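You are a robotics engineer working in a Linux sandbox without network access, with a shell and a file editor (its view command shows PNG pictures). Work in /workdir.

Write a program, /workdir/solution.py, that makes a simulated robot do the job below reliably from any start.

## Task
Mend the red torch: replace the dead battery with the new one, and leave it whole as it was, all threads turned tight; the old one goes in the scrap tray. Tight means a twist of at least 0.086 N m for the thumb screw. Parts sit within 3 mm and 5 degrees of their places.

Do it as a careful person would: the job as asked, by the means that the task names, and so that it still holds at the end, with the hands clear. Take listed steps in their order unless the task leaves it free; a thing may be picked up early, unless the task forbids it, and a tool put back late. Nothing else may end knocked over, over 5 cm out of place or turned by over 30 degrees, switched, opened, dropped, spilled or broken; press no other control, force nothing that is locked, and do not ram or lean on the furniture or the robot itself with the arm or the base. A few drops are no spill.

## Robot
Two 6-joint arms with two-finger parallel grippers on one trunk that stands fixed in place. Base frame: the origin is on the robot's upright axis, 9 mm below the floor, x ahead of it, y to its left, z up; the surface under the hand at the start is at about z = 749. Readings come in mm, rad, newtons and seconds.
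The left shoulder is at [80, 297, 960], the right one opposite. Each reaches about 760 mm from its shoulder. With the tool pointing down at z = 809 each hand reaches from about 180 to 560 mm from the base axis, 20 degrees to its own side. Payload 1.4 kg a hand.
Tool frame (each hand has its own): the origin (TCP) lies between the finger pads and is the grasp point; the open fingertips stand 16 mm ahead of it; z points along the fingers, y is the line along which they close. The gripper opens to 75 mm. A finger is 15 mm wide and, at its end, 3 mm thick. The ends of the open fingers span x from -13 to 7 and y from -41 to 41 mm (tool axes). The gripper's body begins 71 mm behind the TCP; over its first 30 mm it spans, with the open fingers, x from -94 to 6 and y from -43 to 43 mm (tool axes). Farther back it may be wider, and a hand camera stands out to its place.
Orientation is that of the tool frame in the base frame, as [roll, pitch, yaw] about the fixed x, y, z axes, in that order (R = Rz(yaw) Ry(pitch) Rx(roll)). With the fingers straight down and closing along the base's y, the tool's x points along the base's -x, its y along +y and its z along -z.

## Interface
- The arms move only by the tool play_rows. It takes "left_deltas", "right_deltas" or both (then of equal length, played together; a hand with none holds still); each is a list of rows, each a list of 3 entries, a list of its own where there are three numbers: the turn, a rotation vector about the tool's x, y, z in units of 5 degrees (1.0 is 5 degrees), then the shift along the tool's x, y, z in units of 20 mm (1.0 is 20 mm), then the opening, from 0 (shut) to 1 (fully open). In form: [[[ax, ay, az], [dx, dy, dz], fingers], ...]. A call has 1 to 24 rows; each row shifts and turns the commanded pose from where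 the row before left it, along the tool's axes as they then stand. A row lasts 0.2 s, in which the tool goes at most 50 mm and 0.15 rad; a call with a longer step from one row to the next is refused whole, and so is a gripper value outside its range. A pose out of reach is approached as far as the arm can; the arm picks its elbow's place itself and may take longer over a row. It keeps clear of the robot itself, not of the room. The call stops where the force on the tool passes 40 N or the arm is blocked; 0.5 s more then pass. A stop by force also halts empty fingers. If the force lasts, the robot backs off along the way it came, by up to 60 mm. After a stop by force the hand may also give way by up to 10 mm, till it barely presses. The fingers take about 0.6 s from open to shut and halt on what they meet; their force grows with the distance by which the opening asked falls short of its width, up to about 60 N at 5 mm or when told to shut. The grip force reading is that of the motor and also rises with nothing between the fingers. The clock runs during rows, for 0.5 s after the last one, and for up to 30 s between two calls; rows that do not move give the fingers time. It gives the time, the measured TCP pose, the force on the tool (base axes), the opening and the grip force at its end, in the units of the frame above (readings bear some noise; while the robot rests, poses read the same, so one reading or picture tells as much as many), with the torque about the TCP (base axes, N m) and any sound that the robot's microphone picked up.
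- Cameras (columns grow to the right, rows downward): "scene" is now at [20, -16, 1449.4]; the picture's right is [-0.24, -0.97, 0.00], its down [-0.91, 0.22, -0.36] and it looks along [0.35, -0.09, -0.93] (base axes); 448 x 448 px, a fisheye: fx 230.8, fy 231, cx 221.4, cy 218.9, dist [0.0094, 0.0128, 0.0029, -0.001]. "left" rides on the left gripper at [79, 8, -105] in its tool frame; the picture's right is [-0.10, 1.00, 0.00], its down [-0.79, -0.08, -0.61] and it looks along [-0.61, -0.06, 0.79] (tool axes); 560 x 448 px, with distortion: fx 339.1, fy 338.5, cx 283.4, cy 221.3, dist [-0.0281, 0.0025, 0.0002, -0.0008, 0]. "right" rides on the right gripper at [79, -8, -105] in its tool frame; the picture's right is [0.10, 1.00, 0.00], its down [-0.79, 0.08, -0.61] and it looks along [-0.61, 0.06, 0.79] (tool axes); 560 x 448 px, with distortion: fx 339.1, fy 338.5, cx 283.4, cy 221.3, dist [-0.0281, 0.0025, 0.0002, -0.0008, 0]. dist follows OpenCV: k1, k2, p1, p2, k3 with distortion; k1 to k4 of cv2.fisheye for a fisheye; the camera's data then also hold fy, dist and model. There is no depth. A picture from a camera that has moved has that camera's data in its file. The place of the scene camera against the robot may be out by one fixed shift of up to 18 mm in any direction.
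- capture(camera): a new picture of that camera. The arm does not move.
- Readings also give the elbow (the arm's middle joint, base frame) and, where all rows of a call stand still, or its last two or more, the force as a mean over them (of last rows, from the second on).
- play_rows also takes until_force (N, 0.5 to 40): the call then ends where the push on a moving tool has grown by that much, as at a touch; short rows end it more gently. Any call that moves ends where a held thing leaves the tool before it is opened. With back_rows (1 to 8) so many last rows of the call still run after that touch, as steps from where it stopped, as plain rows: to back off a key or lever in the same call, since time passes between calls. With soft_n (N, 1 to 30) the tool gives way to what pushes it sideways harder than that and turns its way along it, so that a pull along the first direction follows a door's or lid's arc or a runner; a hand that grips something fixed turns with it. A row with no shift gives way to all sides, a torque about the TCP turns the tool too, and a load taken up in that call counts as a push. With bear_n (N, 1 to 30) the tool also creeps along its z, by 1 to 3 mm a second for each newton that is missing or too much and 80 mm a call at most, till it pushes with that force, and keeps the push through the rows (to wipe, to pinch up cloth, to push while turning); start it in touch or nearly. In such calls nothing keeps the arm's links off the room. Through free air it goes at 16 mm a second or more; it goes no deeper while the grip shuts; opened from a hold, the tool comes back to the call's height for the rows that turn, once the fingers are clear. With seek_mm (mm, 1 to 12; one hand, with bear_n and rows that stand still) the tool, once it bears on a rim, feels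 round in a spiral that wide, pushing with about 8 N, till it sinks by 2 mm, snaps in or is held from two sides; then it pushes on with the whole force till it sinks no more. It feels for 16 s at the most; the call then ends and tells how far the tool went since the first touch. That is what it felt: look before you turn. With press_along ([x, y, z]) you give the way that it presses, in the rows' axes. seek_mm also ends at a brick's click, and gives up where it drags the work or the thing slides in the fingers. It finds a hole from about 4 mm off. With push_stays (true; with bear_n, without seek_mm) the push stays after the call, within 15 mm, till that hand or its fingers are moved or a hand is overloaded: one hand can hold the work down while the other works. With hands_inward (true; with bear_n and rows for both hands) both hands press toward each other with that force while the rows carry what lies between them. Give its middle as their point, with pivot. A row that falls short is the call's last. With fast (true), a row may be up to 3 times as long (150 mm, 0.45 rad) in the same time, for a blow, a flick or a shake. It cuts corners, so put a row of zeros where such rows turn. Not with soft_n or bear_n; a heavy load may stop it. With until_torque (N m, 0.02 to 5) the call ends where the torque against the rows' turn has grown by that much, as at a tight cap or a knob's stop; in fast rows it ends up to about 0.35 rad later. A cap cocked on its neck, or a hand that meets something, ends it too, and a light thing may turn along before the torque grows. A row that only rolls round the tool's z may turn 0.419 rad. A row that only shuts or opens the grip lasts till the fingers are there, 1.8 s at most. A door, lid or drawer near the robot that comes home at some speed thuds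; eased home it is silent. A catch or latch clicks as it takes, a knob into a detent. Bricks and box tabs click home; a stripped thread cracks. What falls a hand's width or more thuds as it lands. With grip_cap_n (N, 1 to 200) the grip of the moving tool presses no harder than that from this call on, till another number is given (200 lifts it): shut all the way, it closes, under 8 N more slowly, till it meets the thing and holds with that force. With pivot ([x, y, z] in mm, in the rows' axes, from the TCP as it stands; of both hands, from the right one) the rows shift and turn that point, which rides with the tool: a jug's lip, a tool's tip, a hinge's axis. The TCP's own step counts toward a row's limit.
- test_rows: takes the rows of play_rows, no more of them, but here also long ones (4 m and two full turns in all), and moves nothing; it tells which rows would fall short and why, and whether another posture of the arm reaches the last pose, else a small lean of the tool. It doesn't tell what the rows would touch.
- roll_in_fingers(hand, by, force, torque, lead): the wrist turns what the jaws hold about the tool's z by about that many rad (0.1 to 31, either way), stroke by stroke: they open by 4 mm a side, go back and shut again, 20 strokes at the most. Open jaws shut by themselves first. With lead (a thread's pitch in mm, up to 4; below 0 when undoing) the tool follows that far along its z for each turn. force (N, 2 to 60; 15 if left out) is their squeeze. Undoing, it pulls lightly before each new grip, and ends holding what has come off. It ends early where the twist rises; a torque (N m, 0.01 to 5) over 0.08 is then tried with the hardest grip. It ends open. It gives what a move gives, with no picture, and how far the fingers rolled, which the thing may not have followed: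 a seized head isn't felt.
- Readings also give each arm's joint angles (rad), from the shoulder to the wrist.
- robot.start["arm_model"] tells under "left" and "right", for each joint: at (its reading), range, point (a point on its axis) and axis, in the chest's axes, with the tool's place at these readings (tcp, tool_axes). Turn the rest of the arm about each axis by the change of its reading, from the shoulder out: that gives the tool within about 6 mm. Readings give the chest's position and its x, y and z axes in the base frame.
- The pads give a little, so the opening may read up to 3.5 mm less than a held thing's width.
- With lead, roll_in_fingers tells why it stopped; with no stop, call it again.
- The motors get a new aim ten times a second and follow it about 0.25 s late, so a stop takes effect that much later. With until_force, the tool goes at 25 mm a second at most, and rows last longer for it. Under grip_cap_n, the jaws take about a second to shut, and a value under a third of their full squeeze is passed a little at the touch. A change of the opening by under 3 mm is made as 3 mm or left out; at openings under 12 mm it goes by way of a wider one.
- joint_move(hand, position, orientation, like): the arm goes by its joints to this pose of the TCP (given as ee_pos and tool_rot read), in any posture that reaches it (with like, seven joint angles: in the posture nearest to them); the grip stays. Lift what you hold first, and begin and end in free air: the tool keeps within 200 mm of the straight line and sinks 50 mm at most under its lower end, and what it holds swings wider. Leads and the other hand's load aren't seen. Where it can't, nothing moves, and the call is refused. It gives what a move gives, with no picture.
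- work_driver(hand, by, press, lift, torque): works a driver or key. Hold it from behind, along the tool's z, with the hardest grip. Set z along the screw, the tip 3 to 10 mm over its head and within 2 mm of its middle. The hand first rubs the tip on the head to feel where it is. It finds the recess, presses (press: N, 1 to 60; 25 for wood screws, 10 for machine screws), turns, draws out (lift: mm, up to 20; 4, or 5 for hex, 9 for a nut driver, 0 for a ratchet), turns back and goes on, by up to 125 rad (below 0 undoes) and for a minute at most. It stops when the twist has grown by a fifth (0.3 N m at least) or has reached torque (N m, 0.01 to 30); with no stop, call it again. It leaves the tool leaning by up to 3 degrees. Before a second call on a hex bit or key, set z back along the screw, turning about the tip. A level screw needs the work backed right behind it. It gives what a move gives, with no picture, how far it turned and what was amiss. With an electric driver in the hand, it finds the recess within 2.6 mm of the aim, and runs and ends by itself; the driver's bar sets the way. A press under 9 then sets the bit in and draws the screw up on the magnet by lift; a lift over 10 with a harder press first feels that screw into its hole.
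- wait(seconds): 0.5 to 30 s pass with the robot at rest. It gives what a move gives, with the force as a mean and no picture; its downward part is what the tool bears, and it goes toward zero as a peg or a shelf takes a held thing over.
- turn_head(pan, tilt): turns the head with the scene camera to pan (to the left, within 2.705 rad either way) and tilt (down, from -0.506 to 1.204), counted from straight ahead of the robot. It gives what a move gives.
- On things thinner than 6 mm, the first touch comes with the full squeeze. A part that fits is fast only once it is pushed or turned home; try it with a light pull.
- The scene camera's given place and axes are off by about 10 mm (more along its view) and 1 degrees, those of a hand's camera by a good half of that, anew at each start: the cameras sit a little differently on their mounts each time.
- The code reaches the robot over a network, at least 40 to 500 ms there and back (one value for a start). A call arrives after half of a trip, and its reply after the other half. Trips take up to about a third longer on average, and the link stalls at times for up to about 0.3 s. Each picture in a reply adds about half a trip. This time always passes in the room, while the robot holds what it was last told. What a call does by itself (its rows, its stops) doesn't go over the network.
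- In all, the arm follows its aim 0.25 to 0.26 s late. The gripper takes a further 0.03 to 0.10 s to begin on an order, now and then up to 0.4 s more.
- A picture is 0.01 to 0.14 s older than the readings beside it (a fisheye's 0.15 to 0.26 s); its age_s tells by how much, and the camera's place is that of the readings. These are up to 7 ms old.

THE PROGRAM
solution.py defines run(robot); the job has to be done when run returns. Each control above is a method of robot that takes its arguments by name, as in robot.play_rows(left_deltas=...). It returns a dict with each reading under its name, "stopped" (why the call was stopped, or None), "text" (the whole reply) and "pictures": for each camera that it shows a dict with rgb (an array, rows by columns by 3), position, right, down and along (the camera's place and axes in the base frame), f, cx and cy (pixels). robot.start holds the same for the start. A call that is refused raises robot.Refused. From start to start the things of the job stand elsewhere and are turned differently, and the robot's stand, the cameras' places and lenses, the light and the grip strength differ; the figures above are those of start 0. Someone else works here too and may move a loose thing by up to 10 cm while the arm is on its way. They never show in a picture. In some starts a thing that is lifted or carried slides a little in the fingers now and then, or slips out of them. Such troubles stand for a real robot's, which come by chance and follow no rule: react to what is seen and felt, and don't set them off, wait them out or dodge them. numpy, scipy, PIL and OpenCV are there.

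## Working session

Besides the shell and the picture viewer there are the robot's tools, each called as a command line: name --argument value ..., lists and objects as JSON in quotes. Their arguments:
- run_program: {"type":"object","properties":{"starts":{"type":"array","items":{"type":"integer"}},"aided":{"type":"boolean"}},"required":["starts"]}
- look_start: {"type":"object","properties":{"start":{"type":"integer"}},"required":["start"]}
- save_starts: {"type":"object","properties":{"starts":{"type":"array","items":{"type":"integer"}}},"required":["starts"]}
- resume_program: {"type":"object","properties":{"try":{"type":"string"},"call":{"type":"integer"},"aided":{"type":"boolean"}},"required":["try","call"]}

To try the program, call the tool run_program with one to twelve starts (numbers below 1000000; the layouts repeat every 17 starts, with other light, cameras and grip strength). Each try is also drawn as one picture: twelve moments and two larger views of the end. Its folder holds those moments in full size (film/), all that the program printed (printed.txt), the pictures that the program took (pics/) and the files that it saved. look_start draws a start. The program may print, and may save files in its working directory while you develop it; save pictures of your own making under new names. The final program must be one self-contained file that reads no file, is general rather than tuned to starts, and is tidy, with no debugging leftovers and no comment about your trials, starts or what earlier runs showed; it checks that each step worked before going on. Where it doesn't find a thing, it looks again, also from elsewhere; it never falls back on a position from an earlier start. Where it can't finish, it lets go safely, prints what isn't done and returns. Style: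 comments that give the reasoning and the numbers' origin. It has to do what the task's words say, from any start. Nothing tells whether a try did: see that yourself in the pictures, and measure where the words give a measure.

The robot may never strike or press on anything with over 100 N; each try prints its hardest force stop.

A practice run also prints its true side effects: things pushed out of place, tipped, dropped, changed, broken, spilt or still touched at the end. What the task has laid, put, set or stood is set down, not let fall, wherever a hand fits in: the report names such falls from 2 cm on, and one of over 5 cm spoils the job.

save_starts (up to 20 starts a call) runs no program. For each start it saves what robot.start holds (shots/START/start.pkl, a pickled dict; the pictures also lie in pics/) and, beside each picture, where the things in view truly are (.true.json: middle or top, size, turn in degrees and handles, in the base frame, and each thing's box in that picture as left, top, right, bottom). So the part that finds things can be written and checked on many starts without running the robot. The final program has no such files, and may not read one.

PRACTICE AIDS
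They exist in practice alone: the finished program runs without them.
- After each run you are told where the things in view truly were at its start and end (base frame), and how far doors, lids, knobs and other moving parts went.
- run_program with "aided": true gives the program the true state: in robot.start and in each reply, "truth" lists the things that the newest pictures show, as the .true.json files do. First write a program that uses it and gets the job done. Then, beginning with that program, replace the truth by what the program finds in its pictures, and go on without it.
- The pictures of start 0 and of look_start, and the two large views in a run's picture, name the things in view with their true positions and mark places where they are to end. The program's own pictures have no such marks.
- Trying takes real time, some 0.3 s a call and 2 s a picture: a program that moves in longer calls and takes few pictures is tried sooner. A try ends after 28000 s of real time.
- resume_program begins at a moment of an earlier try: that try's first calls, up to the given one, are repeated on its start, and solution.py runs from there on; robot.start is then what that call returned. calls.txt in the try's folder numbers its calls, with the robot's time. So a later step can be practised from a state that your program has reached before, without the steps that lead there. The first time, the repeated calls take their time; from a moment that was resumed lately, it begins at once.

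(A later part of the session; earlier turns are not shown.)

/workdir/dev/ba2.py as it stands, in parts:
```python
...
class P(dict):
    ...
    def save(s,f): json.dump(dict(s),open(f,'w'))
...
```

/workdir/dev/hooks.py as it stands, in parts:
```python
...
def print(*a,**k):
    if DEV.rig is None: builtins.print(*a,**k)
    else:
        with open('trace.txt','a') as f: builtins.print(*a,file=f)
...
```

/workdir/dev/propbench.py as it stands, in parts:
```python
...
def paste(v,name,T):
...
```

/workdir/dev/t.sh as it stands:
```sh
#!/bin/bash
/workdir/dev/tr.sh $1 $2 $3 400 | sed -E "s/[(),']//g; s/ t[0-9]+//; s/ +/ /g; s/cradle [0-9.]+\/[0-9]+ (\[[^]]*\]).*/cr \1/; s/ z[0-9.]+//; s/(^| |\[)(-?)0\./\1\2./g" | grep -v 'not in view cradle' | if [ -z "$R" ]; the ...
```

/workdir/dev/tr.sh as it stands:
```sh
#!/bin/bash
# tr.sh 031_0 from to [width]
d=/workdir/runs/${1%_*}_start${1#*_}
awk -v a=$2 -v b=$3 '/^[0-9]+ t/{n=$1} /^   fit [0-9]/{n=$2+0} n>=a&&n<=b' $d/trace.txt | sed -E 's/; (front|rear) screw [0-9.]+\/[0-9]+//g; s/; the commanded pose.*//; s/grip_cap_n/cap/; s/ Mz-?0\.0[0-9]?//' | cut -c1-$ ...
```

run_program --starts '[644,645,646,647,648,649,650,651,652,653,654,655]' --aided true

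```text
start 644: the program ran to its end; ended at 1399 s after 806 calls; force stops 0; side effects: none; picture: runs/090_start644/film.png
truly, at the start (base frame, mm): new battery middle [661.0, -97.0, 751.0], turned -56.0 degrees; case cover middle [505.0, 65.0, 795.0], turned -39.0 degrees; grip clip middle [507.0, 124.0, 779.0], turned -39.0 degrees; thumb screw middle [417.0, 118.0, 794.0], turned -39.0 degrees; scrap tray top [570.0, -167.0, 740.0], turned -39.0 degrees; torch body middle [505.0, 65.0, 772.0], turned -39.0 degrees; scrap tray middle [570.0, -167.0, 748.0], turned -39.0 degrees; brown mailer right lid wing middle [182.0, 418.0, 737.0], turned to 0.0 degrees (shut 90.0, open 0.0); leaflet middle [721.0, 173.0, 868.0], turned -29.0 degrees; brown mailer front wall middle [-48.0, 286.0, 737.0], turned to 0.0 degrees (shut 90.0, open 0.0)
truly, at the end (base frame, mm): case cover middle [506.0, 65.0, 795.0], turned -39.0 degrees; grip clip middle [508.0, 124.0, 779.0], turned -39.0 degrees; thumb screw middle [418.0, 118.0, 794.0], turned -178.0 degrees; thumb screw middle [527.0, 28.0, 794.0], turned -23.0 degrees; dead battery middle [570.0, -167.0, 755.0], turned -39.0 degrees; scrap tray top [570.0, -167.0, 740.0], turned -39.0 degrees; brown mailer right lid wing middle [182.0, 418.0, 737.0], turned to 0.0 degrees (shut 90.0, open 0.0); brown mailer tuck flap middle [157.0, 538.0, 737.0], turned to -0.0 degrees (shut 90.0, open 0.0); leaflet middle [265.0, 696.0, 868.0], turned -39.0 degrees; brown mailer left lid wing middle [34.0, 538.0, 737.0], turned to 0.0 degrees (shut 90.0, open 0.0); scrap tray middle [570.0, -167.0, 748.0], turned -39.0 degrees; brown mailer front wall middle [-48.0, 286.0, 737.0], turned to 0.0 degrees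 (shut 90.0, open 0.0)
truly, parts that move: brown mailer right lid wing turns from 90 (shut) to 0 (open) degrees: 0 at the start, 0 to 0 on the way, 0 at the end; brown mailer front wall turns from 90 (shut) to 0 (open) degrees: 0 at the start, 0 to 0 on the way, 0 at the end; brown mailer tuck flap turns from 90 (shut) to 0 (open) degrees: -0 at the start, -0 to -0 on the way, -0 at the end; brown mailer lid turns from 90 (shut) to 0 (open) degrees: -0 at the start, -0 to -0 on the way, -0 at the end; brown mailer left lid wing turns from 90 (shut) to 0 (open) degrees: 0 at the start, 0 to 0 on the way, 0 at the end; brown mailer right inner wall turns from 90 (shut) to 0 (open) degrees: -0 at the start, -0 to -0 on the way, -0 at the end; brown mailer right wall top turns from 90 (shut) to 0 (open) degrees: -0 at the start, -0 to -0 on the way, -0 at the end; brown mailer right outer wall turns from 90 (shut) to 0 (open) degrees: -0 at the start, -0 to -0 on the way, -0 at the end

start 645: the program ran to its end; ended at 984 s after 674 calls; force stops 0; side effects: none; picture: runs/090_start645/film.png
truly, at the start (base frame, mm): new battery middle [642.0, 160.0, 760.0], turned 121.0 degrees; case cover middle [450.0, 148.0, 805.0], turned -38.0 degrees; grip clip middle [452.0, 208.0, 789.0], turned -38.0 degrees; thumb screw middle [361.0, 200.0, 804.0], turned -38.0 degrees; scrap tray top [518.0, -83.0, 749.0], turned -38.0 degrees; torch body middle [450.0, 148.0, 782.0], turned -38.0 degrees; scrap tray middle [518.0, -83.0, 758.0], turned -38.0 degrees; leaflet middle [612.0, 400.0, 878.0], turned -42.0 degrees
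truly, at the end (base frame, mm): case cover middle [450.0, 148.0, 805.0], turned -38.0 degrees; grip clip middle [451.0, 208.0, 789.0], turned -38.0 degrees; thumb screw middle [472.0, 112.0, 804.0], turned -112.0 degrees; dead battery middle [519.0, -84.0, 765.0], turned -38.0 degrees; scrap tray top [518.0, -83.0, 749.0], turned -38.0 degrees; leaflet middle [612.0, 400.0, 878.0], turned -42.0 degrees; brown mailer lid middle [47.0, 556.0, 747.0], turned to -0.0 degrees (shut 90.0, open 0.0); torch body middle [450.0, 148.0, 782.0], turned -38.0 degrees; brown mailer back wall middle [-3.0, 492.0, 747.0], turned to -0.0 degrees (shut 90.0, open 0.0); leaflet middle [201.0, 776.0, 878.0], turned -38.0 degrees; brown mailer middle [-54.0, 427.0, 747.0], turned -38.0 degrees
truly, parts that move: brown mailer tuck flap turns from 90 (shut) to 0 (open) degrees: -0 at the start, -0 to -0 on the way, -0 at the end; brown mailer lid turns from 90 (shut) to 0 (open) degrees: -0 at the start, -0 to -0 on the way, -0 at the end; brown mailer back wall turns from 90 (shut) to 0 (open) degrees: -0 at the start, -0 to -0 on the way, -0 at the end; brown mailer right lid wing turns from 90 (shut) to 0 (open) degrees: 0 at the start, 0 to 0 on the way, 0 at the end; brown mailer right inner wall turns from 90 (shut) to 0 (open) degrees: -0 at the start, -0 to -0 on the way, -0 at the end; brown mailer right back ear turns from 90 (shut) to 0 (open) degrees: 0 at the start, 0 to 0 on the way, 0 at the end; brown mailer front wall turns from 90 (shut) to 0 (open) degrees: 0 at the start, 0 to 0 on the way, 0 at the end; brown mailer left lid wing turns from 90 (shut) to 0 (open) degrees: 0 at the start, 0 to 0 on the way, 0 at the end
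443 m stopped in row 5 (left hand): the held thing left the tool
449  take the front screw from where it is to where it has to go

start 646: the program ran to its end; ended at 1159 s after 649 calls; force stops 0; side effects: none; picture: runs/090_start646/film.png
truly, at the start (base frame, mm): new battery middle [593.0, -122.0, 751.0], turned -117.0 degrees; case cover middle [435.0, 94.0, 795.0], turned -51.0 degrees; grip clip middle [449.0, 152.0, 779.0], turned -51.0 degrees; thumb screw middle [360.0, 163.0, 794.0], turned -51.0 degrees; scrap tray top [452.0, -146.0, 740.0], turned -51.0 degrees; scrap tray middle [452.0, -146.0, 748.0], turned -51.0 degrees; torch body middle [435.0, 94.0, 772.0], turned -51.0 degrees; brown mailer right lid wing middle [189.0, 505.0, 737.0], turned to 0.0 degrees (shut 90.0, open 0.0)
truly, at the end (base frame, mm): case cover middle [435.0, 94.0, 795.0], turned -51.0 degrees; grip clip middle [448.0, 152.0, 779.0], turned -51.0 degrees; thumb screw middle [449.0, 54.0, 794.0], turned -53.0 degrees; dead battery middle [452.0, -145.0, 755.0], turned -51.0 degrees; scrap tray top [452.0, -146.0, 740.0], turned -51.0 degrees; brown mailer right lid wing middle [189.0, 505.0, 737.0], turned to 0.0 degrees (shut 90.0, open 0.0); scrap tray middle [452.0, -146.0, 748.0], turned -51.0 degrees; brown mailer lid middle [129.0, 578.0, 737.0], turned to -0.0 degrees (shut 90.0, open 0.0); brown mailer tuck flap middle [189.0, 628.0, 737.0], turned to -0.0 degrees (shut 90.0, open 0.0); brown mailer back wall middle [66.0, 527.0, 737.0], turned to -0.0 degrees (shut 90.0, open 0.0); leaflet middle [327.0, 760.0, 868.0], turned -51.0 degrees; brown mailer middle [2.0, 474.0, 737.0], turned -51.0 degrees; brown mailer left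 lid wing middle [69.0, 652.0, 737.0], turned to 0.0 degrees (shut 90.0, open 0.0); brown mailer left back ear middle [0.0, 605.0, 737.0], turned to 0.0 degrees (shut 90.0, open 0.0); torch body middle [435.0, 94.0, 772.0], turned -51.0 degrees; brown mailer front wall middle [-62.0, 422.0, 737.0], turned to 0.0 degrees (shut 90.0, open 0.0)
truly, parts that move: brown mailer right lid wing turns from 90 (shut) to 0 (open) degrees: 0 at the start, 0 to 0 on the way, 0 at the end; brown mailer lid turns from 90 (shut) to 0 (open) degrees: -0 at the start, -0 to -0 on the way, -0 at the end; brown mailer tuck flap turns from 90 (shut) to 0 (open) degrees: -0 at the start, -0 to -0 on the way, -0 at the end; brown mailer back wall turns from 90 (shut) to 0 (open) degrees: -0 at the start, -0 to -0 on the way, -0 at the end; brown mailer left lid wing turns from 90 (shut) to 0 (open) degrees: 0 at the start, 0 to 0 on the way, 0 at the end; brown mailer left back ear turns from 90 (shut) to 0 (open) degrees: 0 at the start, 0 to 0 on the way, 0 at the end; brown mailer right back ear turns from 90 (shut) to 0 (open) degrees: 0 at the start, 0 to 0 on the way, 0 at the end; brown mailer right inner wall turns from 90 (shut) to 0 (open) degrees: -0 at the start, -0 to -0 on the way, -0 at the end

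start 647: the program ran to its end; ended at 1114 s after 665 calls; force stops 0; side effects: none; picture: runs/090_start647/film.png
truly, at the start (base frame, mm): new battery middle [636.0, 26.0, 757.0], turned -160.0 degrees; case cover middle [467.0, 171.0, 801.0], turned -47.0 degrees; grip clip middle [477.0, 230.0, 785.0], turned -47.0 degrees; thumb screw middle [387.0, 235.0, 800.0], turned -47.0 degrees; thumb screw middle [484.0, 132.0, 800.0], turned -47.0 degrees; scrap tray top [500.0, -67.0, 746.0], turned -47.0 degrees; torch body middle [467.0, 171.0, 779.0], turned -47.0 degrees; scrap tray middle [500.0, -67.0, 754.0], turned -47.0 degrees; leaflet middle [627.0, 430.0, 875.0], turned -44.0 degrees
truly, at the end (base frame, mm): case cover middle [466.0, 171.0, 801.0], turned -47.0 degrees; grip clip middle [477.0, 230.0, 785.0], turned -47.0 degrees; thumb screw middle [386.0, 235.0, 800.0], turned 180.0 degrees; thumb screw middle [483.0, 132.0, 800.0], turned -35.0 degrees; dead battery middle [499.0, -65.0, 761.0], turned -47.0 degrees; scrap tray top [500.0, -67.0, 746.0], turned -47.0 degrees; brown mailer right lid wing middle [195.0, 565.0, 743.0], turned to 0.0 degrees (shut 90.0, open 0.0); brown mailer right back ear middle [139.0, 503.0, 743.0], turned to 0.0 degrees (shut 90.0, open 0.0); leaflet middle [627.0, 430.0, 875.0], turned -44.0 degrees; scrap tray middle [500.0, -67.0, 754.0], turned -47.0 degrees; brown mailer lid middle [130.0, 635.0, 743.0], turned to -0.0 degrees (shut 90.0, open 0.0); brown mailer back wall middle [70.0, 579.0, 743.0], turned to -0.0 degrees (shut 90.0, open 0.0); brown mailer tuck flap middle [186.0, 688.0, 743.0], turned to -0.0 degrees (shut 90.0, open 0.0); torch body middle [467.0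, 171.0, 779.0], turned -47.0 degrees; brown mailer middle [10.0, 522.0, 743.0], turned -47.0 degrees; brown mailer front wall middle [-51.0, 465.0, 743.0], turned to 0.0 degrees (shut 90.0, open 0.0)
truly, parts that move: brown mailer lid turns from 90 (shut) to 0 (open) degrees: -0 at the start, -0 to -0 on the way, -0 at the end; brown mailer back wall turns from 90 (shut) to 0 (open) degrees: -0 at the start, -0 to -0 on the way, -0 at the end; brown mailer tuck flap turns from 90 (shut) to 0 (open) degrees: -0 at the start, -0 to -0 on the way, -0 at the end; brown mailer front wall turns from 90 (shut) to 0 (open) degrees: 0 at the start, 0 to 0 on the way, 0 at the end; brown mailer left lid wing turns from 90 (shut) to 0 (open) degrees: 0 at the start, 0 to 0 on the way, 0 at the end; brown mailer right inner wall turns from 90 (shut) to 0 (open) degrees: -0 at the start, -0 to -0 on the way, -0 at the end; brown mailer right lid wing turns from 90 (shut) to 0 (open) degrees: 0 at the start, 0 to 0 on the way, 0 at the end; brown mailer right back ear turns from 90 (shut) to 0 (open) degrees: 0 at the start, 0 to 0 on the way, 0 at the end

start 648: the program ran to its end; ended at 1267 s after 754 calls; force stops 0; side effects: none; picture: runs/090_start648/film.png
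truly, at the start (base frame, mm): new battery middle [685.0, -13.0, 764.0], turned -2.0 degrees; case cover middle [500.0, 73.0, 808.0], turned -41.0 degrees; grip clip middle [504.0, 133.0, 792.0], turned -41.0 degrees; thumb screw middle [414.0, 130.0, 807.0], turned -41.0 degrees; thumb screw middle [521.0, 36.0, 807.0], turned -41.0 degrees; scrap tray top [555.0, -161.0, 753.0], turned -41.0 degrees; torch body middle [500.0, 73.0, 785.0], turned -41.0 degrees; brown mailer right lid wing middle [191.0, 439.0, 750.0], turned to 0.0 degrees (shut 90.0, open 0.0); scrap tray middle [555.0, -161.0, 761.0], turned -41.0 degrees; brown mailer front wall middle [-44.0, 317.0, 750.0], turned to 0.0 degrees (shut 90.0, open 0.0); brown mailer lid middle [120.0, 502.0, 750.0], turned to -0.0 degrees (shut 90.0, open 0.0); leaflet middle [707.0, 242.0, 881.0], turned -51.0 degrees
truly, at the end (base frame, mm): case cover middle [500.0, 74.0, 808.0], turned -41.0 degrees; grip clip middle [504.0, 133.0, 792.0], turned -41.0 degrees; thumb screw middle [520.0, 36.0, 807.0], turned 26.0 degrees; dead battery middle [552.0, -164.0, 768.0], turned -42.0 degrees; scrap tray top [555.0, -161.0, 753.0], turned -41.0 degrees; brown mailer right lid wing middle [191.0, 439.0, 750.0], turned to 0.0 degrees (shut 90.0, open 0.0); brown mailer tuck flap middle [171.0, 560.0, 750.0], turned to -0.0 degrees (shut 90.0, open 0.0); brown mailer lid middle [120.0, 502.0, 750.0], turned to -0.0 degrees (shut 90.0, open 0.0); leaflet middle [285.0, 714.0, 881.0], turned -41.0 degrees; brown mailer left lid wing middle [48.0, 565.0, 750.0], turned to 0.0 degrees (shut 90.0, open 0.0); brown mailer left back ear middle [-12.0, 508.0, 750.0], turned to 0.0 degrees (shut 90.0, open 0.0); scrap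 tray middle [555.0, -161.0, 761.0], turned -41.0 degrees; brown mailer front wall middle [-44.0, 317.0, 750.0], turned to 0.0 degrees (shut 90.0, open 0.0); brown mailer left outer wall middle [-75.0, 455.0, 750.0], turned to -0.0 degrees (shut 90.0, open 0.0)
truly, parts that move: brown mailer right lid wing turns from 90 (shut) to 0 (open) degrees: 0 at the start, 0 to 0 on the way, 0 at the end; brown mailer front wall turns from 90 (shut) to 0 (open) degrees: 0 at the start, 0 to 0 on the way, 0 at the end; brown mailer lid turns from 90 (shut) to 0 (open) degrees: -0 at the start, -0 to -0 on the way, -0 at the end; brown mailer tuck flap turns from 90 (shut) to 0 (open) degrees: -0 at the start, -0 to -0 on the way, -0 at the end; brown mailer left lid wing turns from 90 (shut) to 0 (open) degrees: 0 at the start, 0 to 0 on the way, 0 at the end; brown mailer left back ear turns from 90 (shut) to 0 (open) degrees: 0 at the start, 0 to 0 on the way, 0 at the end; brown mailer right inner wall turns from 90 (shut) to 0 (open) degrees: -0 at the start, -0 to -0 on the way, -0 at the end; brown mailer right wall top turns from 90 (shut) to 0 (open) degrees: -0 at the start, -0 to -0 on the way, -0 at the end

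start 649: the program ran to its end; ended at 1071 s after 663 calls; force stops 0; side effects: none; picture: runs/090_start649/film.png
truly, at the start (base frame, mm): new battery middle [609.0, 179.0, 752.0], turned -48.0 degrees; case cover middle [464.0, 163.0, 797.0], turned -42.0 degrees; grip clip middle [469.0, 223.0, 780.0], turned -42.0 degrees; thumb screw middle [378.0, 220.0, 796.0], turned -42.0 degrees; thumb screw middle [484.0, 126.0, 796.0], turned -42.0 degrees; scrap tray top [517.0, -71.0, 741.0], turned -42.0 degrees; torch body middle [464.0, 163.0, 774.0], turned -42.0 degrees; scrap tray middle [517.0, -71.0, 750.0], turned -42.0 degrees; leaflet middle [713.0, 353.0, 870.0], turned -41.0 degrees
truly, at the end (base frame, mm): case cover middle [463.0, 163.0, 797.0], turned -42.0 degrees; grip clip middle [468.0, 223.0, 780.0], turned -42.0 degrees; thumb screw middle [483.0, 126.0, 796.0], turned -30.0 degrees; dead battery middle [516.0, -72.0, 756.0], turned -42.0 degrees; scrap tray top [517.0, -71.0, 741.0], turned -42.0 degrees; brown mailer right lid wing middle [158.0, 532.0, 739.0], turned to 0.0 degrees (shut 90.0, open 0.0); brown mailer lid middle [87.0, 596.0, 739.0], turned to -0.0 degrees (shut 90.0, open 0.0); brown mailer tuck flap middle [139.0, 653.0, 739.0], turned to -0.0 degrees (shut 90.0, open 0.0); brown mailer back wall middle [33.0, 535.0, 739.0], turned to -0.0 degrees (shut 90.0, open 0.0); torch body middle [463.0, 163.0, 774.0], turned -42.0 degrees; brown mailer middle [-23.0, 473.0, 739.0], turned -42.0 degrees; leaflet middle [255.0, 805.0, 870.0], turned -42.0 degrees; scrap tray middle [517.0, -71.0, 750.0], turned -42.0 degrees; leaflet middle [713.0, 353.0, 870.0], turned -41.0 degrees; brown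 mailer front wall middle [-78.0, 411.0, 739.0], turned to 0.0 degrees (shut 90.0, open 0.0)
truly, parts that move: brown mailer lid turns from 90 (shut) to 0 (open) degrees: -0 at the start, -0 to -0 on the way, -0 at the end; brown mailer tuck flap turns from 90 (shut) to 0 (open) degrees: -0 at the start, -0 to -0 on the way, -0 at the end; brown mailer back wall turns from 90 (shut) to 0 (open) degrees: -0 at the start, -0 to -0 on the way, -0 at the end; brown mailer right lid wing turns from 90 (shut) to 0 (open) degrees: 0 at the start, 0 to 0 on the way, 0 at the end; brown mailer left lid wing turns from 90 (shut) to 0 (open) degrees: 0 at the start, 0 to 0 on the way, 0 at the end; brown mailer right inner wall turns from 90 (shut) to 0 (open) degrees: -0 at the start, -0 to -0 on the way, -0 at the end; brown mailer right wall top turns from 90 (shut) to 0 (open) degrees: -0 at the start, -0 to -0 on the way, -0 at the end; brown mailer right outer wall turns from 90 (shut) to 0 (open) degrees: -0 at the start, -0 to -0 on the way, -0 at the end

start 650: the program ran to its end; ended at 955 s after 645 calls; force stops 0; side effects: none; picture: runs/090_start650/film.png
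truly, at the start (base frame, mm): new battery middle [581.0, -5.0, 751.0], turned 52.0 degrees; case cover middle [421.0, 136.0, 796.0], turned -46.0 degrees; grip clip middle [430.0, 195.0, 780.0], turned -46.0 degrees; thumb screw middle [340.0, 200.0, 795.0], turned -46.0 degrees; thumb screw middle [438.0, 97.0, 795.0], turned -46.0 degrees; scrap tray top [456.0, -102.0, 740.0], turned -46.0 degrees; torch body middle [421.0, 136.0, 773.0], turned -46.0 degrees; scrap tray middle [456.0, -102.0, 749.0], turned -46.0 degrees; leaflet middle [724.0, 277.0, 869.0], turned -42.0 degrees
truly, at the end (base frame, mm): case cover middle [420.0, 136.0, 796.0], turned -46.0 degrees; grip clip middle [429.0, 195.0, 780.0], turned -46.0 degrees; thumb screw middle [437.0, 97.0, 795.0], turned -176.0 degrees; dead battery middle [456.0, -102.0, 756.0], turned -46.0 degrees; scrap tray top [456.0, -102.0, 740.0], turned -46.0 degrees; brown mailer right lid wing middle [144.0, 527.0, 738.0], turned to 0.0 degrees (shut 90.0, open 0.0); scrap tray middle [456.0, -102.0, 749.0], turned -46.0 degrees; brown mailer lid middle [78.0, 596.0, 738.0], turned to -0.0 degrees (shut 90.0, open 0.0); brown mailer tuck flap middle [134.0, 650.0, 738.0], turned to -0.0 degrees (shut 90.0, open 0.0); brown mailer back wall middle [20.0, 540.0, 738.0], turned to -0.0 degrees (shut 90.0, open 0.0); torch body middle [420.0, 136.0, 773.0], turned -46.0 degrees; leaflet middle [261.0, 792.0, 869.0], turned -46.0 degrees; brown mailer middle [-40.0, 482.0, 738.0], turned -46.0 degrees
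truly, parts that move: brown mailer tuck flap turns from 90 (shut) to 0 (open) degrees: -0 at the start, -0 to -0 on the way, -0 at the end; brown mailer lid turns from 90 (shut) to 0 (open) degrees: -0 at the start, -0 to -0 on the way, -0 at the end; brown mailer back wall turns from 90 (shut) to 0 (open) degrees: -0 at the start, -0 to -0 on the way, -0 at the end; brown mailer right lid wing turns from 90 (shut) to 0 (open) degrees: 0 at the start, 0 to 0 on the way, 0 at the end; brown mailer right inner wall turns from 90 (shut) to 0 (open) degrees: -0 at the start, -0 to -0 on the way, -0 at the end; brown mailer right back ear turns from 90 (shut) to 0 (open) degrees: 0 at the start, 0 to 0 on the way, 0 at the end; brown mailer front wall turns from 90 (shut) to 0 (open) degrees: 0 at the start, 0 to 0 on the way, 0 at the end; brown mailer left lid wing turns from 90 (shut) to 0 (open) degrees: 0 at the start, 0 to 0 on the way, 0 at the end

start 651: the program ran to its end; ended at 984 s after 683 calls; force stops 0; side effects: none; picture: runs/090_start651/film.png
truly, at the start (base frame, mm): new battery middle [726.0, 39.0, 761.0], turned 139.0 degrees; case cover middle [472.0, 122.0, 806.0], turned -40.0 degrees; grip clip middle [475.0, 182.0, 789.0], turned -40.0 degrees; thumb screw middle [385.0, 176.0, 805.0], turned -40.0 degrees; thumb screw middle [494.0, 85.0, 805.0], turned -40.0 degrees; scrap tray top [610.0, -43.0, 750.0], turned 24.0 degrees; torch body middle [472.0, 122.0, 783.0], turned -40.0 degrees; leaflet middle [587.0, 375.0, 879.0], turned -51.0 degrees; scrap tray middle [610.0, -43.0, 759.0], turned 24.0 degrees; brown mailer right lid wing middle [152.0, 479.0, 748.0], turned to 0.0 degrees (shut 90.0, open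 0.0)
truly, at the end (base frame, mm): case cover middle [472.0, 122.0, 806.0], turned -40.0 degrees; grip clip middle [474.0, 182.0, 789.0], turned -39.0 degrees; thumb screw middle [384.0, 176.0, 805.0], turned -146.0 degrees; thumb screw middle [493.0, 85.0, 805.0], turned -75.0 degrees; dead battery middle [606.0, -45.0, 765.0], turned 24.0 degrees; scrap tray top [610.0, -43.0, 750.0], turned 24.0 degrees; brown mailer right lid wing middle [152.0, 479.0, 748.0], turned to 0.0 degrees (shut 90.0, open 0.0); leaflet middle [587.0, 375.0, 879.0], turned -51.0 degrees; brown mailer tuck flap middle [129.0, 599.0, 748.0], turned to -0.0 degrees (shut 90.0, open 0.0); brown mailer lid middle [79.0, 539.0, 748.0], turned to -0.0 degrees (shut 90.0, open 0.0); brown mailer back wall middle [27.0, 477.0, 748.0], turned to -0.0 degrees (shut 90.0, open 0.0); leaflet middle [239.0, 756.0, 879.0], turned -40.0 degrees; torch body middle [472.0, 122.0, 783.0], turned -40.0 degrees
truly, parts that move: brown mailer right lid wing turns from 90 (shut) to 0 (open) degrees: 0 at the start, 0 to 0 on the way, 0 at the end; brown mailer tuck flap turns from 90 (shut) to 0 (open) degrees: -0 at the start, -0 to -0 on the way, -0 at the end; brown mailer lid turns from 90 (shut) to 0 (open) degrees: -0 at the start, -0 to -0 on the way, -0 at the end; brown mailer back wall turns from 90 (shut) to 0 (open) degrees: -0 at the start, -0 to -0 on the way, -0 at the end; brown mailer left lid wing turns from 90 (shut) to 0 (open) degrees: 0 at the start, 0 to 0 on the way, 0 at the end; brown mailer right inner wall turns from 90 (shut) to 0 (open) degrees: -0 at the start, -0 to -0 on the way, -0 at the end; brown mailer right wall top turns from 90 (shut) to 0 (open) degrees: -0 at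 the start, -0 to -0 on the way, -0 at the end; brown mailer right outer wall turns from 90 (shut) to 0 (open) degrees: -0 at the start, -0 to -0 on the way, -0 at the end

start 652: the program ran to its end; ended at 1004 s after 756 calls; force stops 0; side effects: none; picture: runs/090_start652/film.png
truly, at the start (base frame, mm): new battery middle [681.0, 5.0, 756.0], turned -63.0 degrees; case cover middle [473.0, 34.0, 800.0], turned -47.0 degrees; grip clip middle [483.0, 92.0, 784.0], turned -47.0 degrees; thumb screw middle [393.0, 99.0, 799.0], turned -47.0 degrees; thumb screw middle [489.0, -6.0, 799.0], turned -47.0 degrees; scrap tray top [502.0, -205.0, 745.0], turned -47.0 degrees; brown mailer right inner wall middle [144.0, 254.0, 742.0], turned to -0.0 degrees (shut 90.0, open 0.0); torch body middle [473.0, 34.0, 777.0], turned -47.0 degrees; scrap tray middle [502.0, -205.0, 753.0], turned -47.0 degrees; brown mailer right lid wing middle [205.0, 431.0, 742.0], turned to 0.0 degrees (shut 90.0, open 0.0); leaflet middle [668.0, 291.0, 873.0], turned -51.0 degrees; brown mailer back wall middle [81.0, 446.0, 742.0], turned to -0.0 degrees (shut 90.0, open 0.0); brown mailer lid middle [141.0, 501.0, 742.0], turned to -0.0 degrees (shut 90.0, open 0.0)
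truly, at the end (base frame, mm): case cover middle [473.0, 34.0, 800.0], turned -47.0 degrees; grip clip middle [483.0, 92.0, 784.0], turned -48.0 degrees; thumb screw middle [489.0, -6.0, 799.0], turned 11.0 degrees; dead battery middle [501.0, -207.0, 760.0], turned -47.0 degrees; scrap tray top [502.0, -205.0, 745.0], turned -47.0 degrees; brown mailer right lid wing middle [205.0, 431.0, 742.0], turned to 0.0 degrees (shut 90.0, open 0.0); brown mailer tuck flap middle [198.0, 553.0, 742.0], turned to -0.0 degrees (shut 90.0, open 0.0); brown mailer lid middle [141.0, 501.0, 742.0], turned to -0.0 degrees (shut 90.0, open 0.0); leaflet middle [328.0, 693.0, 873.0], turned -47.0 degrees; brown mailer right inner wall middle [144.0, 254.0, 742.0], turned to -0.0 degrees (shut 90.0, open 0.0); scrap tray middle [502.0, -205.0, 753.0], turned -47.0 degrees; brown mailer left back ear middle [10.0, 521.0, 742.0], turned to 0.0 degrees (shut 90.0, open 0.0); leaflet middle [668.0, 291.0, 873.0], turned -51.0 degrees; brown mailer left outer wall middle [-58.0, 475.0, 742.0], turned to -0.0 degrees (shut 90.0, open 0.0)
truly, parts that move: brown mailer right inner wall turns from 90 (shut) to 0 (open) degrees: -0 at the start, -0 to -0 on the way, -0 at the end; brown mailer right lid wing turns from 90 (shut) to 0 (open) degrees: 0 at the start, 0 to 0 on the way, 0 at the end; brown mailer back wall turns from 90 (shut) to 0 (open) degrees: -0 at the start, -0 to -0 on the way, -0 at the end; brown mailer lid turns from 90 (shut) to 0 (open) degrees: -0 at the start, -0 to -0 on the way, -0 at the end; brown mailer tuck flap turns from 90 (shut) to 0 (open) degrees: -0 at the start, -0 to -0 on the way, -0 at the end; brown mailer left lid wing turns from 90 (shut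) to 0 (open) degrees: 0 at the start, 0 to 0 on the way, 0 at the end; brown mailer left back ear turns from 90 (shut) to 0 (open) degrees: 0 at the start, 0 to 0 on the way, 0 at the end; brown mailer left outer wall turns from 90 (shut) to 0 (open) degrees: -0 at the start, -0 to -0 on the way, -0 at the end

start 653: the program ran to its end; ended at 357 s after 240 calls; force stops 2, the hardest at 47 N; side effects: wt case was pushed out of place; wt dead is still touched; wt keeper is still touched; picture: runs/090_start653/film.png
truly, at the start (base frame, mm): new battery middle [569.0, -100.0, 749.0], turned -81.0 degrees; case cover middle [427.0, 72.0, 793.0], turned -45.0 degrees; grip clip middle [436.0, 131.0, 777.0], turned -45.0 degrees; thumb screw middle [345.0, 134.0, 792.0], turned -45.0 degrees; thumb screw middle [445.0, 33.0, 792.0], turned -45.0 degrees; scrap tray top [465.0, -166.0, 738.0], turned -45.0 degrees; torch body middle [427.0, 72.0, 771.0], turned -45.0 degrees; scrap tray middle [465.0, -166.0, 746.0], turned -45.0 degrees; leaflet middle [616.0, 268.0, 867.0], turned -57.0 degrees
truly, at the end (base frame, mm): new battery middle [569.0, -100.0, 749.0], turned -81.0 degrees; side lamp middle [283.0, 213.0, 738.0], turned -46.0 degrees; case cover middle [334.0, -18.0, 753.0], turned -46.0 degrees; battery keeper middle [264.0, 447.0, 777.0], turned -32.0 degrees; grip clip middle [344.0, 39.0, 745.0], turned -46.0 degrees; thumb screw middle [320.0, 295.0, 760.0], turned -106.0 degrees; thumb screw middle [354.0, 260.0, 760.0], turned -17.0 degrees; dead battery middle [302.0, 423.0, 760.0], turned -32.0 degrees; scrap tray top [465.0, -166.0, 738.0], turned -45.0 degrees; torch body middle [338.0, 417.0, 762.0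], turned -32.0 degrees; brown mailer tuck flap middle [134.0, 582.0, 735.0], turned to -0.0 degrees (shut 90.0, open 0.0); brown mailer lid middle [79.0, 527.0, 735.0], turned to -0.0 degrees (shut 90.0, open 0.0); brown mailer back wall middle [21.0, 470.0, 735.0], turned to -0.0 degrees (shut 90.0, open 0.0); leaflet middle [260.0, 726.0, 867.0], turned -45.0 degrees; brown mailer left lid wing middle [12.0, 595.0, 735.0], turned to 0.0 degrees (shut 90.0, open 0.0); brown mailer middle [-38.0, 412.0, 735.0], turned -45.0 degrees
truly, parts that move: brown mailer tuck flap turns from 90 (shut) to 0 (open) degrees: -0 at the start, -0 to -0 on the way, -0 at the end; brown mailer lid turns from 90 (shut) to 0 (open) degrees: -0 at the start, -0 to -0 on the way, -0 at the end; brown mailer back wall turns from 90 (shut) to 0 (open) degrees: -0 at the start, -0 to -0 on the way, -0 at the end; brown mailer left lid wing turns from 90 (shut) to 0 (open) degrees: 0 at the start, 0 to 0 on the way, 0 at the end; brown mailer right lid wing turns from 90 (shut) to 0 (open) degrees: 0 at the start, 0 to 0 on the way, 0 at the end; brown mailer right inner wall turns from 90 (shut) to 0 (open) degrees: -0 at the start, -0 to -0 on the way, -0 at the end; brown mailer front wall turns from 90 (shut) to 0 (open) degrees: 0 at the start, 0 to 0 on the way, 0 at the end; brown mailer left back ear turns from 90 (shut) to 0 (open) degrees: 0 at the start, 0 to 0 on the way, 0 at the end
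226 something is in the way under the keeper
232 something is in the way under the keeper
237 sed its limit at 40 N (the readings are from after the stop)
240 sed its limit at 47 N (the readings are from after the stop)
FAILED RuntimeError('too many')

start 654: the program ran to its end; ended at 937 s after 684 calls; force stops 0; side effects: none; picture: runs/090_start654/film.png
truly, at the start (base frame, mm): new battery middle [467.0, 218.0, 756.0], turned -5.0 degrees; case cover middle [386.0, 132.0, 801.0], turned -44.0 degrees; grip clip middle [393.0, 191.0, 784.0], turned -44.0 degrees; thumb screw middle [302.0, 192.0, 800.0], turned -44.0 degrees; thumb screw middle [405.0, 94.0, 800.0], turned -44.0 degrees; scrap tray top [581.0, -4.0, 745.0], turned -3.0 degrees; torch body middle [386.0, 132.0, 778.0], turned -44.0 degrees; leaflet middle [603.0, 346.0, 874.0], turned -47.0 degrees; scrap tray middle [581.0, -4.0, 754.0], turned -3.0 degrees
truly, at the end (base frame, mm): case cover middle [385.0, 132.0, 801.0], turned -44.0 degrees; grip clip middle [392.0, 191.0, 784.0], turned -44.0 degrees; thumb screw middle [404.0, 94.0, 800.0], turned -136.0 degrees; dead battery middle [576.0, -5.0, 760.0], turned -2.0 degrees; scrap tray top [581.0, -4.0, 745.0], turned -3.0 degrees; leaflet middle [603.0, 346.0, 874.0], turned -47.0 degrees; torch body middle [385.0, 132.0, 778.0], turned -44.0 degrees; brown mailer tuck flap middle [77.0, 632.0, 743.0], turned to -0.0 degrees (shut 90.0, open 0.0); brown mailer lid middle [23.0, 576.0, 743.0], turned to -0.0 degrees (shut 90.0, open 0.0); leaflet middle [198.0, 781.0, 874.0], turned -44.0 degrees; brown mailer back wall middle [-33.0, 517.0, 743.0], turned to -0.0 degrees (shut 90.0, open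 0.0); scrap tray middle [581.0, -4.0, 754.0], turned -3.0 degrees
truly, parts that move: brown mailer tuck flap turns from 90 (shut) to 0 (open) degrees: -0 at the start, -0 to -0 on the way, -0 at the end; brown mailer lid turns from 90 (shut) to 0 (open) degrees: -0 at the start, -0 to -0 on the way, -0 at the end; brown mailer back wall turns from 90 (shut) to 0 (open) degrees: -0 at the start, -0 to -0 on the way, -0 at the end; brown mailer right lid wing turns from 90 (shut) to 0 (open) degrees: 0 at the start, 0 to 0 on the way, 0 at the end; brown mailer front wall turns from 90 (shut) to 0 (open) degrees: 0 at the start, 0 to 0 on the way, 0 at the end; brown mailer left lid wing turns from 90 (shut) to 0 (open) degrees: 0 at the start, 0 to 0 on the way, 0 at the end
328 the jaws didn't get hold of the keeper

start 655: the program ran to its end; ended at 1134 s after 705 calls; force stops 0; side effects: none; picture: runs/090_start655/film.png
truly, at the start (base frame, mm): new battery middle [628.0, -94.0, 760.0], turned 80.0 degrees; case cover middle [468.0, 95.0, 804.0], turned -51.0 degrees; grip clip middle [483.0, 153.0, 788.0], turned -51.0 degrees; thumb screw middle [393.0, 165.0, 803.0], turned -51.0 degrees; thumb screw middle [482.0, 55.0, 803.0], turned -51.0 degrees; scrap tray top [484.0, -145.0, 749.0], turned -51.0 degrees; torch body middle [468.0, 95.0, 781.0], turned -51.0 degrees; brown mailer right inner wall middle [153.0, 335.0, 746.0], turned to -0.0 degrees (shut 90.0, open 0.0); scrap tray middle [484.0, -145.0, 757.0], turned -51.0 degrees; leaflet middle [677.0, 292.0, 877.0], turned -37.0 degrees; brown mailer right lid wing middle [224.0, 507.0, 746.0], turned to 0.0 degrees (shut 90.0, open 0.0)
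truly, at the end (base frame, mm): case cover middle [467.0, 95.0, 804.0], turned -51.0 degrees; grip clip middle [482.0, 153.0, 788.0], turned -51.0 degrees; thumb screw middle [392.0, 165.0, 803.0], turned -177.0 degrees; thumb screw middle [482.0, 55.0, 803.0], turned -35.0 degrees; dead battery middle [484.0, -147.0, 764.0], turned -51.0 degrees; scrap tray top [484.0, -145.0, 749.0], turned -51.0 degrees; brown mailer right lid wing middle [224.0, 507.0, 746.0], turned to 0.0 degrees (shut 90.0, open 0.0); brown mailer right inner wall middle [153.0, 335.0, 746.0], turned to -0.0 degrees (shut 90.0, open 0.0); brown mailer lid middle [165.0, 581.0, 746.0], turned to -0.0 degrees (shut 90.0, open 0.0); brown mailer tuck flap middle [225.0, 630.0, 746.0], turned to -0.0 degrees (shut 90.0, open 0.0); scrap tray middle [484.0, -145.0, 757.0], turned -51.0 degrees; brown mailer middle [37.0, 477.0, 746.0], turned -51.0 degrees; leaflet middle [363.0, 762.0, 877.0], turned -51.0 degrees; leaflet middle [677.0, 292.0, 877.0], turned -37.0 degrees; brown mailer left outer wall middle [-36.0, 566.0, 746.0], turned to -0.0 degrees (shut 90.0, open 0.0); torch body middle [468.0, 95.0, 781.0], turned -51.0 degrees
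truly, parts that move: brown mailer right inner wall turns from 90 (shut) to 0 (open) degrees: -0 at the start, -0 to -0 on the way, -0 at the end; brown mailer right lid wing turns from 90 (shut) to 0 (open) degrees: 0 at the start, 0 to 0 on the way, 0 at the end; brown mailer lid turns from 90 (shut) to 0 (open) degrees: -0 at the start, -0 to -0 on the way, -0 at the end; brown mailer back wall turns from 90 (shut) to 0 (open) degrees: -0 at the start, -0 to -0 on the way, -0 at the end; brown mailer left lid wing turns from 90 (shut) to 0 (open) degrees: 0 at the start, 0 to 0 on the way, 0 at the end; brown mailer left back ear turns from 90 (shut) to 0 (open) degrees: 0 at the start, 0 to 0 on the way, 0 at the end; brown mailer right back ear turns from 90 (shut) to 0 (open) degrees: 0 at the start, 0 to 0 on the way, 0 at the end; brown mailer tuck flap turns from 90 (shut) to 0 (open) degrees: -0 at the start, -0 to -0 on the way, -0 at the end
```

```bash
cd /workdir && dev/t.sh 090_653 203 227 200; python3 - <<'E'
from PIL import Image
import glob
fs=[f for f in sorted(glob.glob('runs/090_start653/fit_*.jpg')) if int(f[-8:-4])>=203]
ims=[Image.open(f) for f in fs[:6]]
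W,H=640,512
S=Image.new('RGB',(W*3,H*2))
for i,im in enumerate(ims): S.paste(im.resize((W,H)),((i%3)*W,(i//3)*H))
S.save('/tmp/s653.png')
print([f[-8:-4] for f in fs[:6]])
E
```

```text
203 L1 tip[-194.2 9.6 4.9] push[.1 -.0 -.9] o33.0 g27 
204 L2 tip[-193.9 10.6 5.0] push[.1 -.2 -1.0] o47.0 g0 
205 L2 tip[-192.8 11.9 49.8] push[.3 -.1 -.2] o47.0 g0 
 fit 206l .85 cr [-.4 -.7 .3 -.0 .0 -.1]
 fit 206l .86 lamp .86/194 [1.2 1.1 -1.2 -.5 5.9 -.3]
== SNAP 206 5 side lamp out 420 s
 > plan dead battery left 0 36 0 0 0 22 196 -126 0
 > plan new battery right 0 0 0 0 10 20 -32 0 0
 > plan keeper left 0 0 0 0 0 40 -140 150 -45
207 L11 tip[-71.4 -.1 96.9] push[-.2 -.0 .0] o32.1 g0 
 fit 208l .88 cr [.2 -1.4 -.0 -.1 -.0 -.1]
209 L2 tip[-71.8 -.4 68.5] push[.0 -.2 .1] o32.1 g0 
 fit 210l .86 cr [-.1 -.8 -.3 -.1 -.0 -.1]
211 L2 tip[-71.2 .3 55.4] push[-.1 .1 .1] o32.1 g0 
212 L2 tip[-72.2 -.5 54.6] push[.1 .2 .4] o27.2 g0 
213 L5 tip[-71.6 .8 50.9] push[.0 -.2 -6.9] o27.2 g0 
214 L2 cap=60 tip[-71.8 .7 51.0] push[.0 -.0 -7.0] o21.0 g57 
215 L2 tip[-73.9 .2 53.8] push[.5 -.3 -8.4] o21.0 g57 
216 L2 tip[-76.6 .5 55.9] push[.9 -.3 -9.8] o21.0 g57 
217 L6 tip[-72.1 -1.0 50.9] push[-.0 .0 -7.1] o21.0 g57 
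218 L7 tip[-79.0 -.1 57.4] push[1.9 -.4 -11.5] o21.0 g57 
219 L8 tip[-72.2 .1 51.3] push[-.1 .1 -7.4] Mz-0.15 o21.0 g57 
220 L8 tip[-76.4 .1 57.1] push[1.1 -.1 -2.4] o21.0 g57 
221 L7 tip[-78.7 -.5 68.1] push[1.1 .1 4.8] o21.0 g57 
 fit 222l .80 cr [-.2 -.1 .6 -.0 .0 .0]
 > out 9.34 -1.3 1.4 52.9 4.5 -4.0 .8
223 L11 tip[-118.0 139.1 40.1] push[-.6 4.6 -13.5] o21.0 g57 
 fit 224l .58 cr [-1.8 1.7 -3.0 .3 .1 -.0]
 fit 224l .71 keeper .71/102 [-.8 -.0 .1 -.0 -.7 .0]
225 L3 tip[-117.1 138.7 40.3] push[-.1 6.8 -21.4] o21.0 g57 
226 L2 tip[-121.5 137.1 33.7] push[.3 7.1 -24.9] o21.0 g57 
Trying to take the batterys keeper off: something is in the way under the keeper.
 > at lower < set_down < put_aside
== SNAP 226 trouble 457 s
227 L10 tip[-117.7 138.1 42.5] push[-1.1 -1.0 4.0] o21.0 g57 
['0206', '0208', '0210', '0222', '0224', '0228']
```

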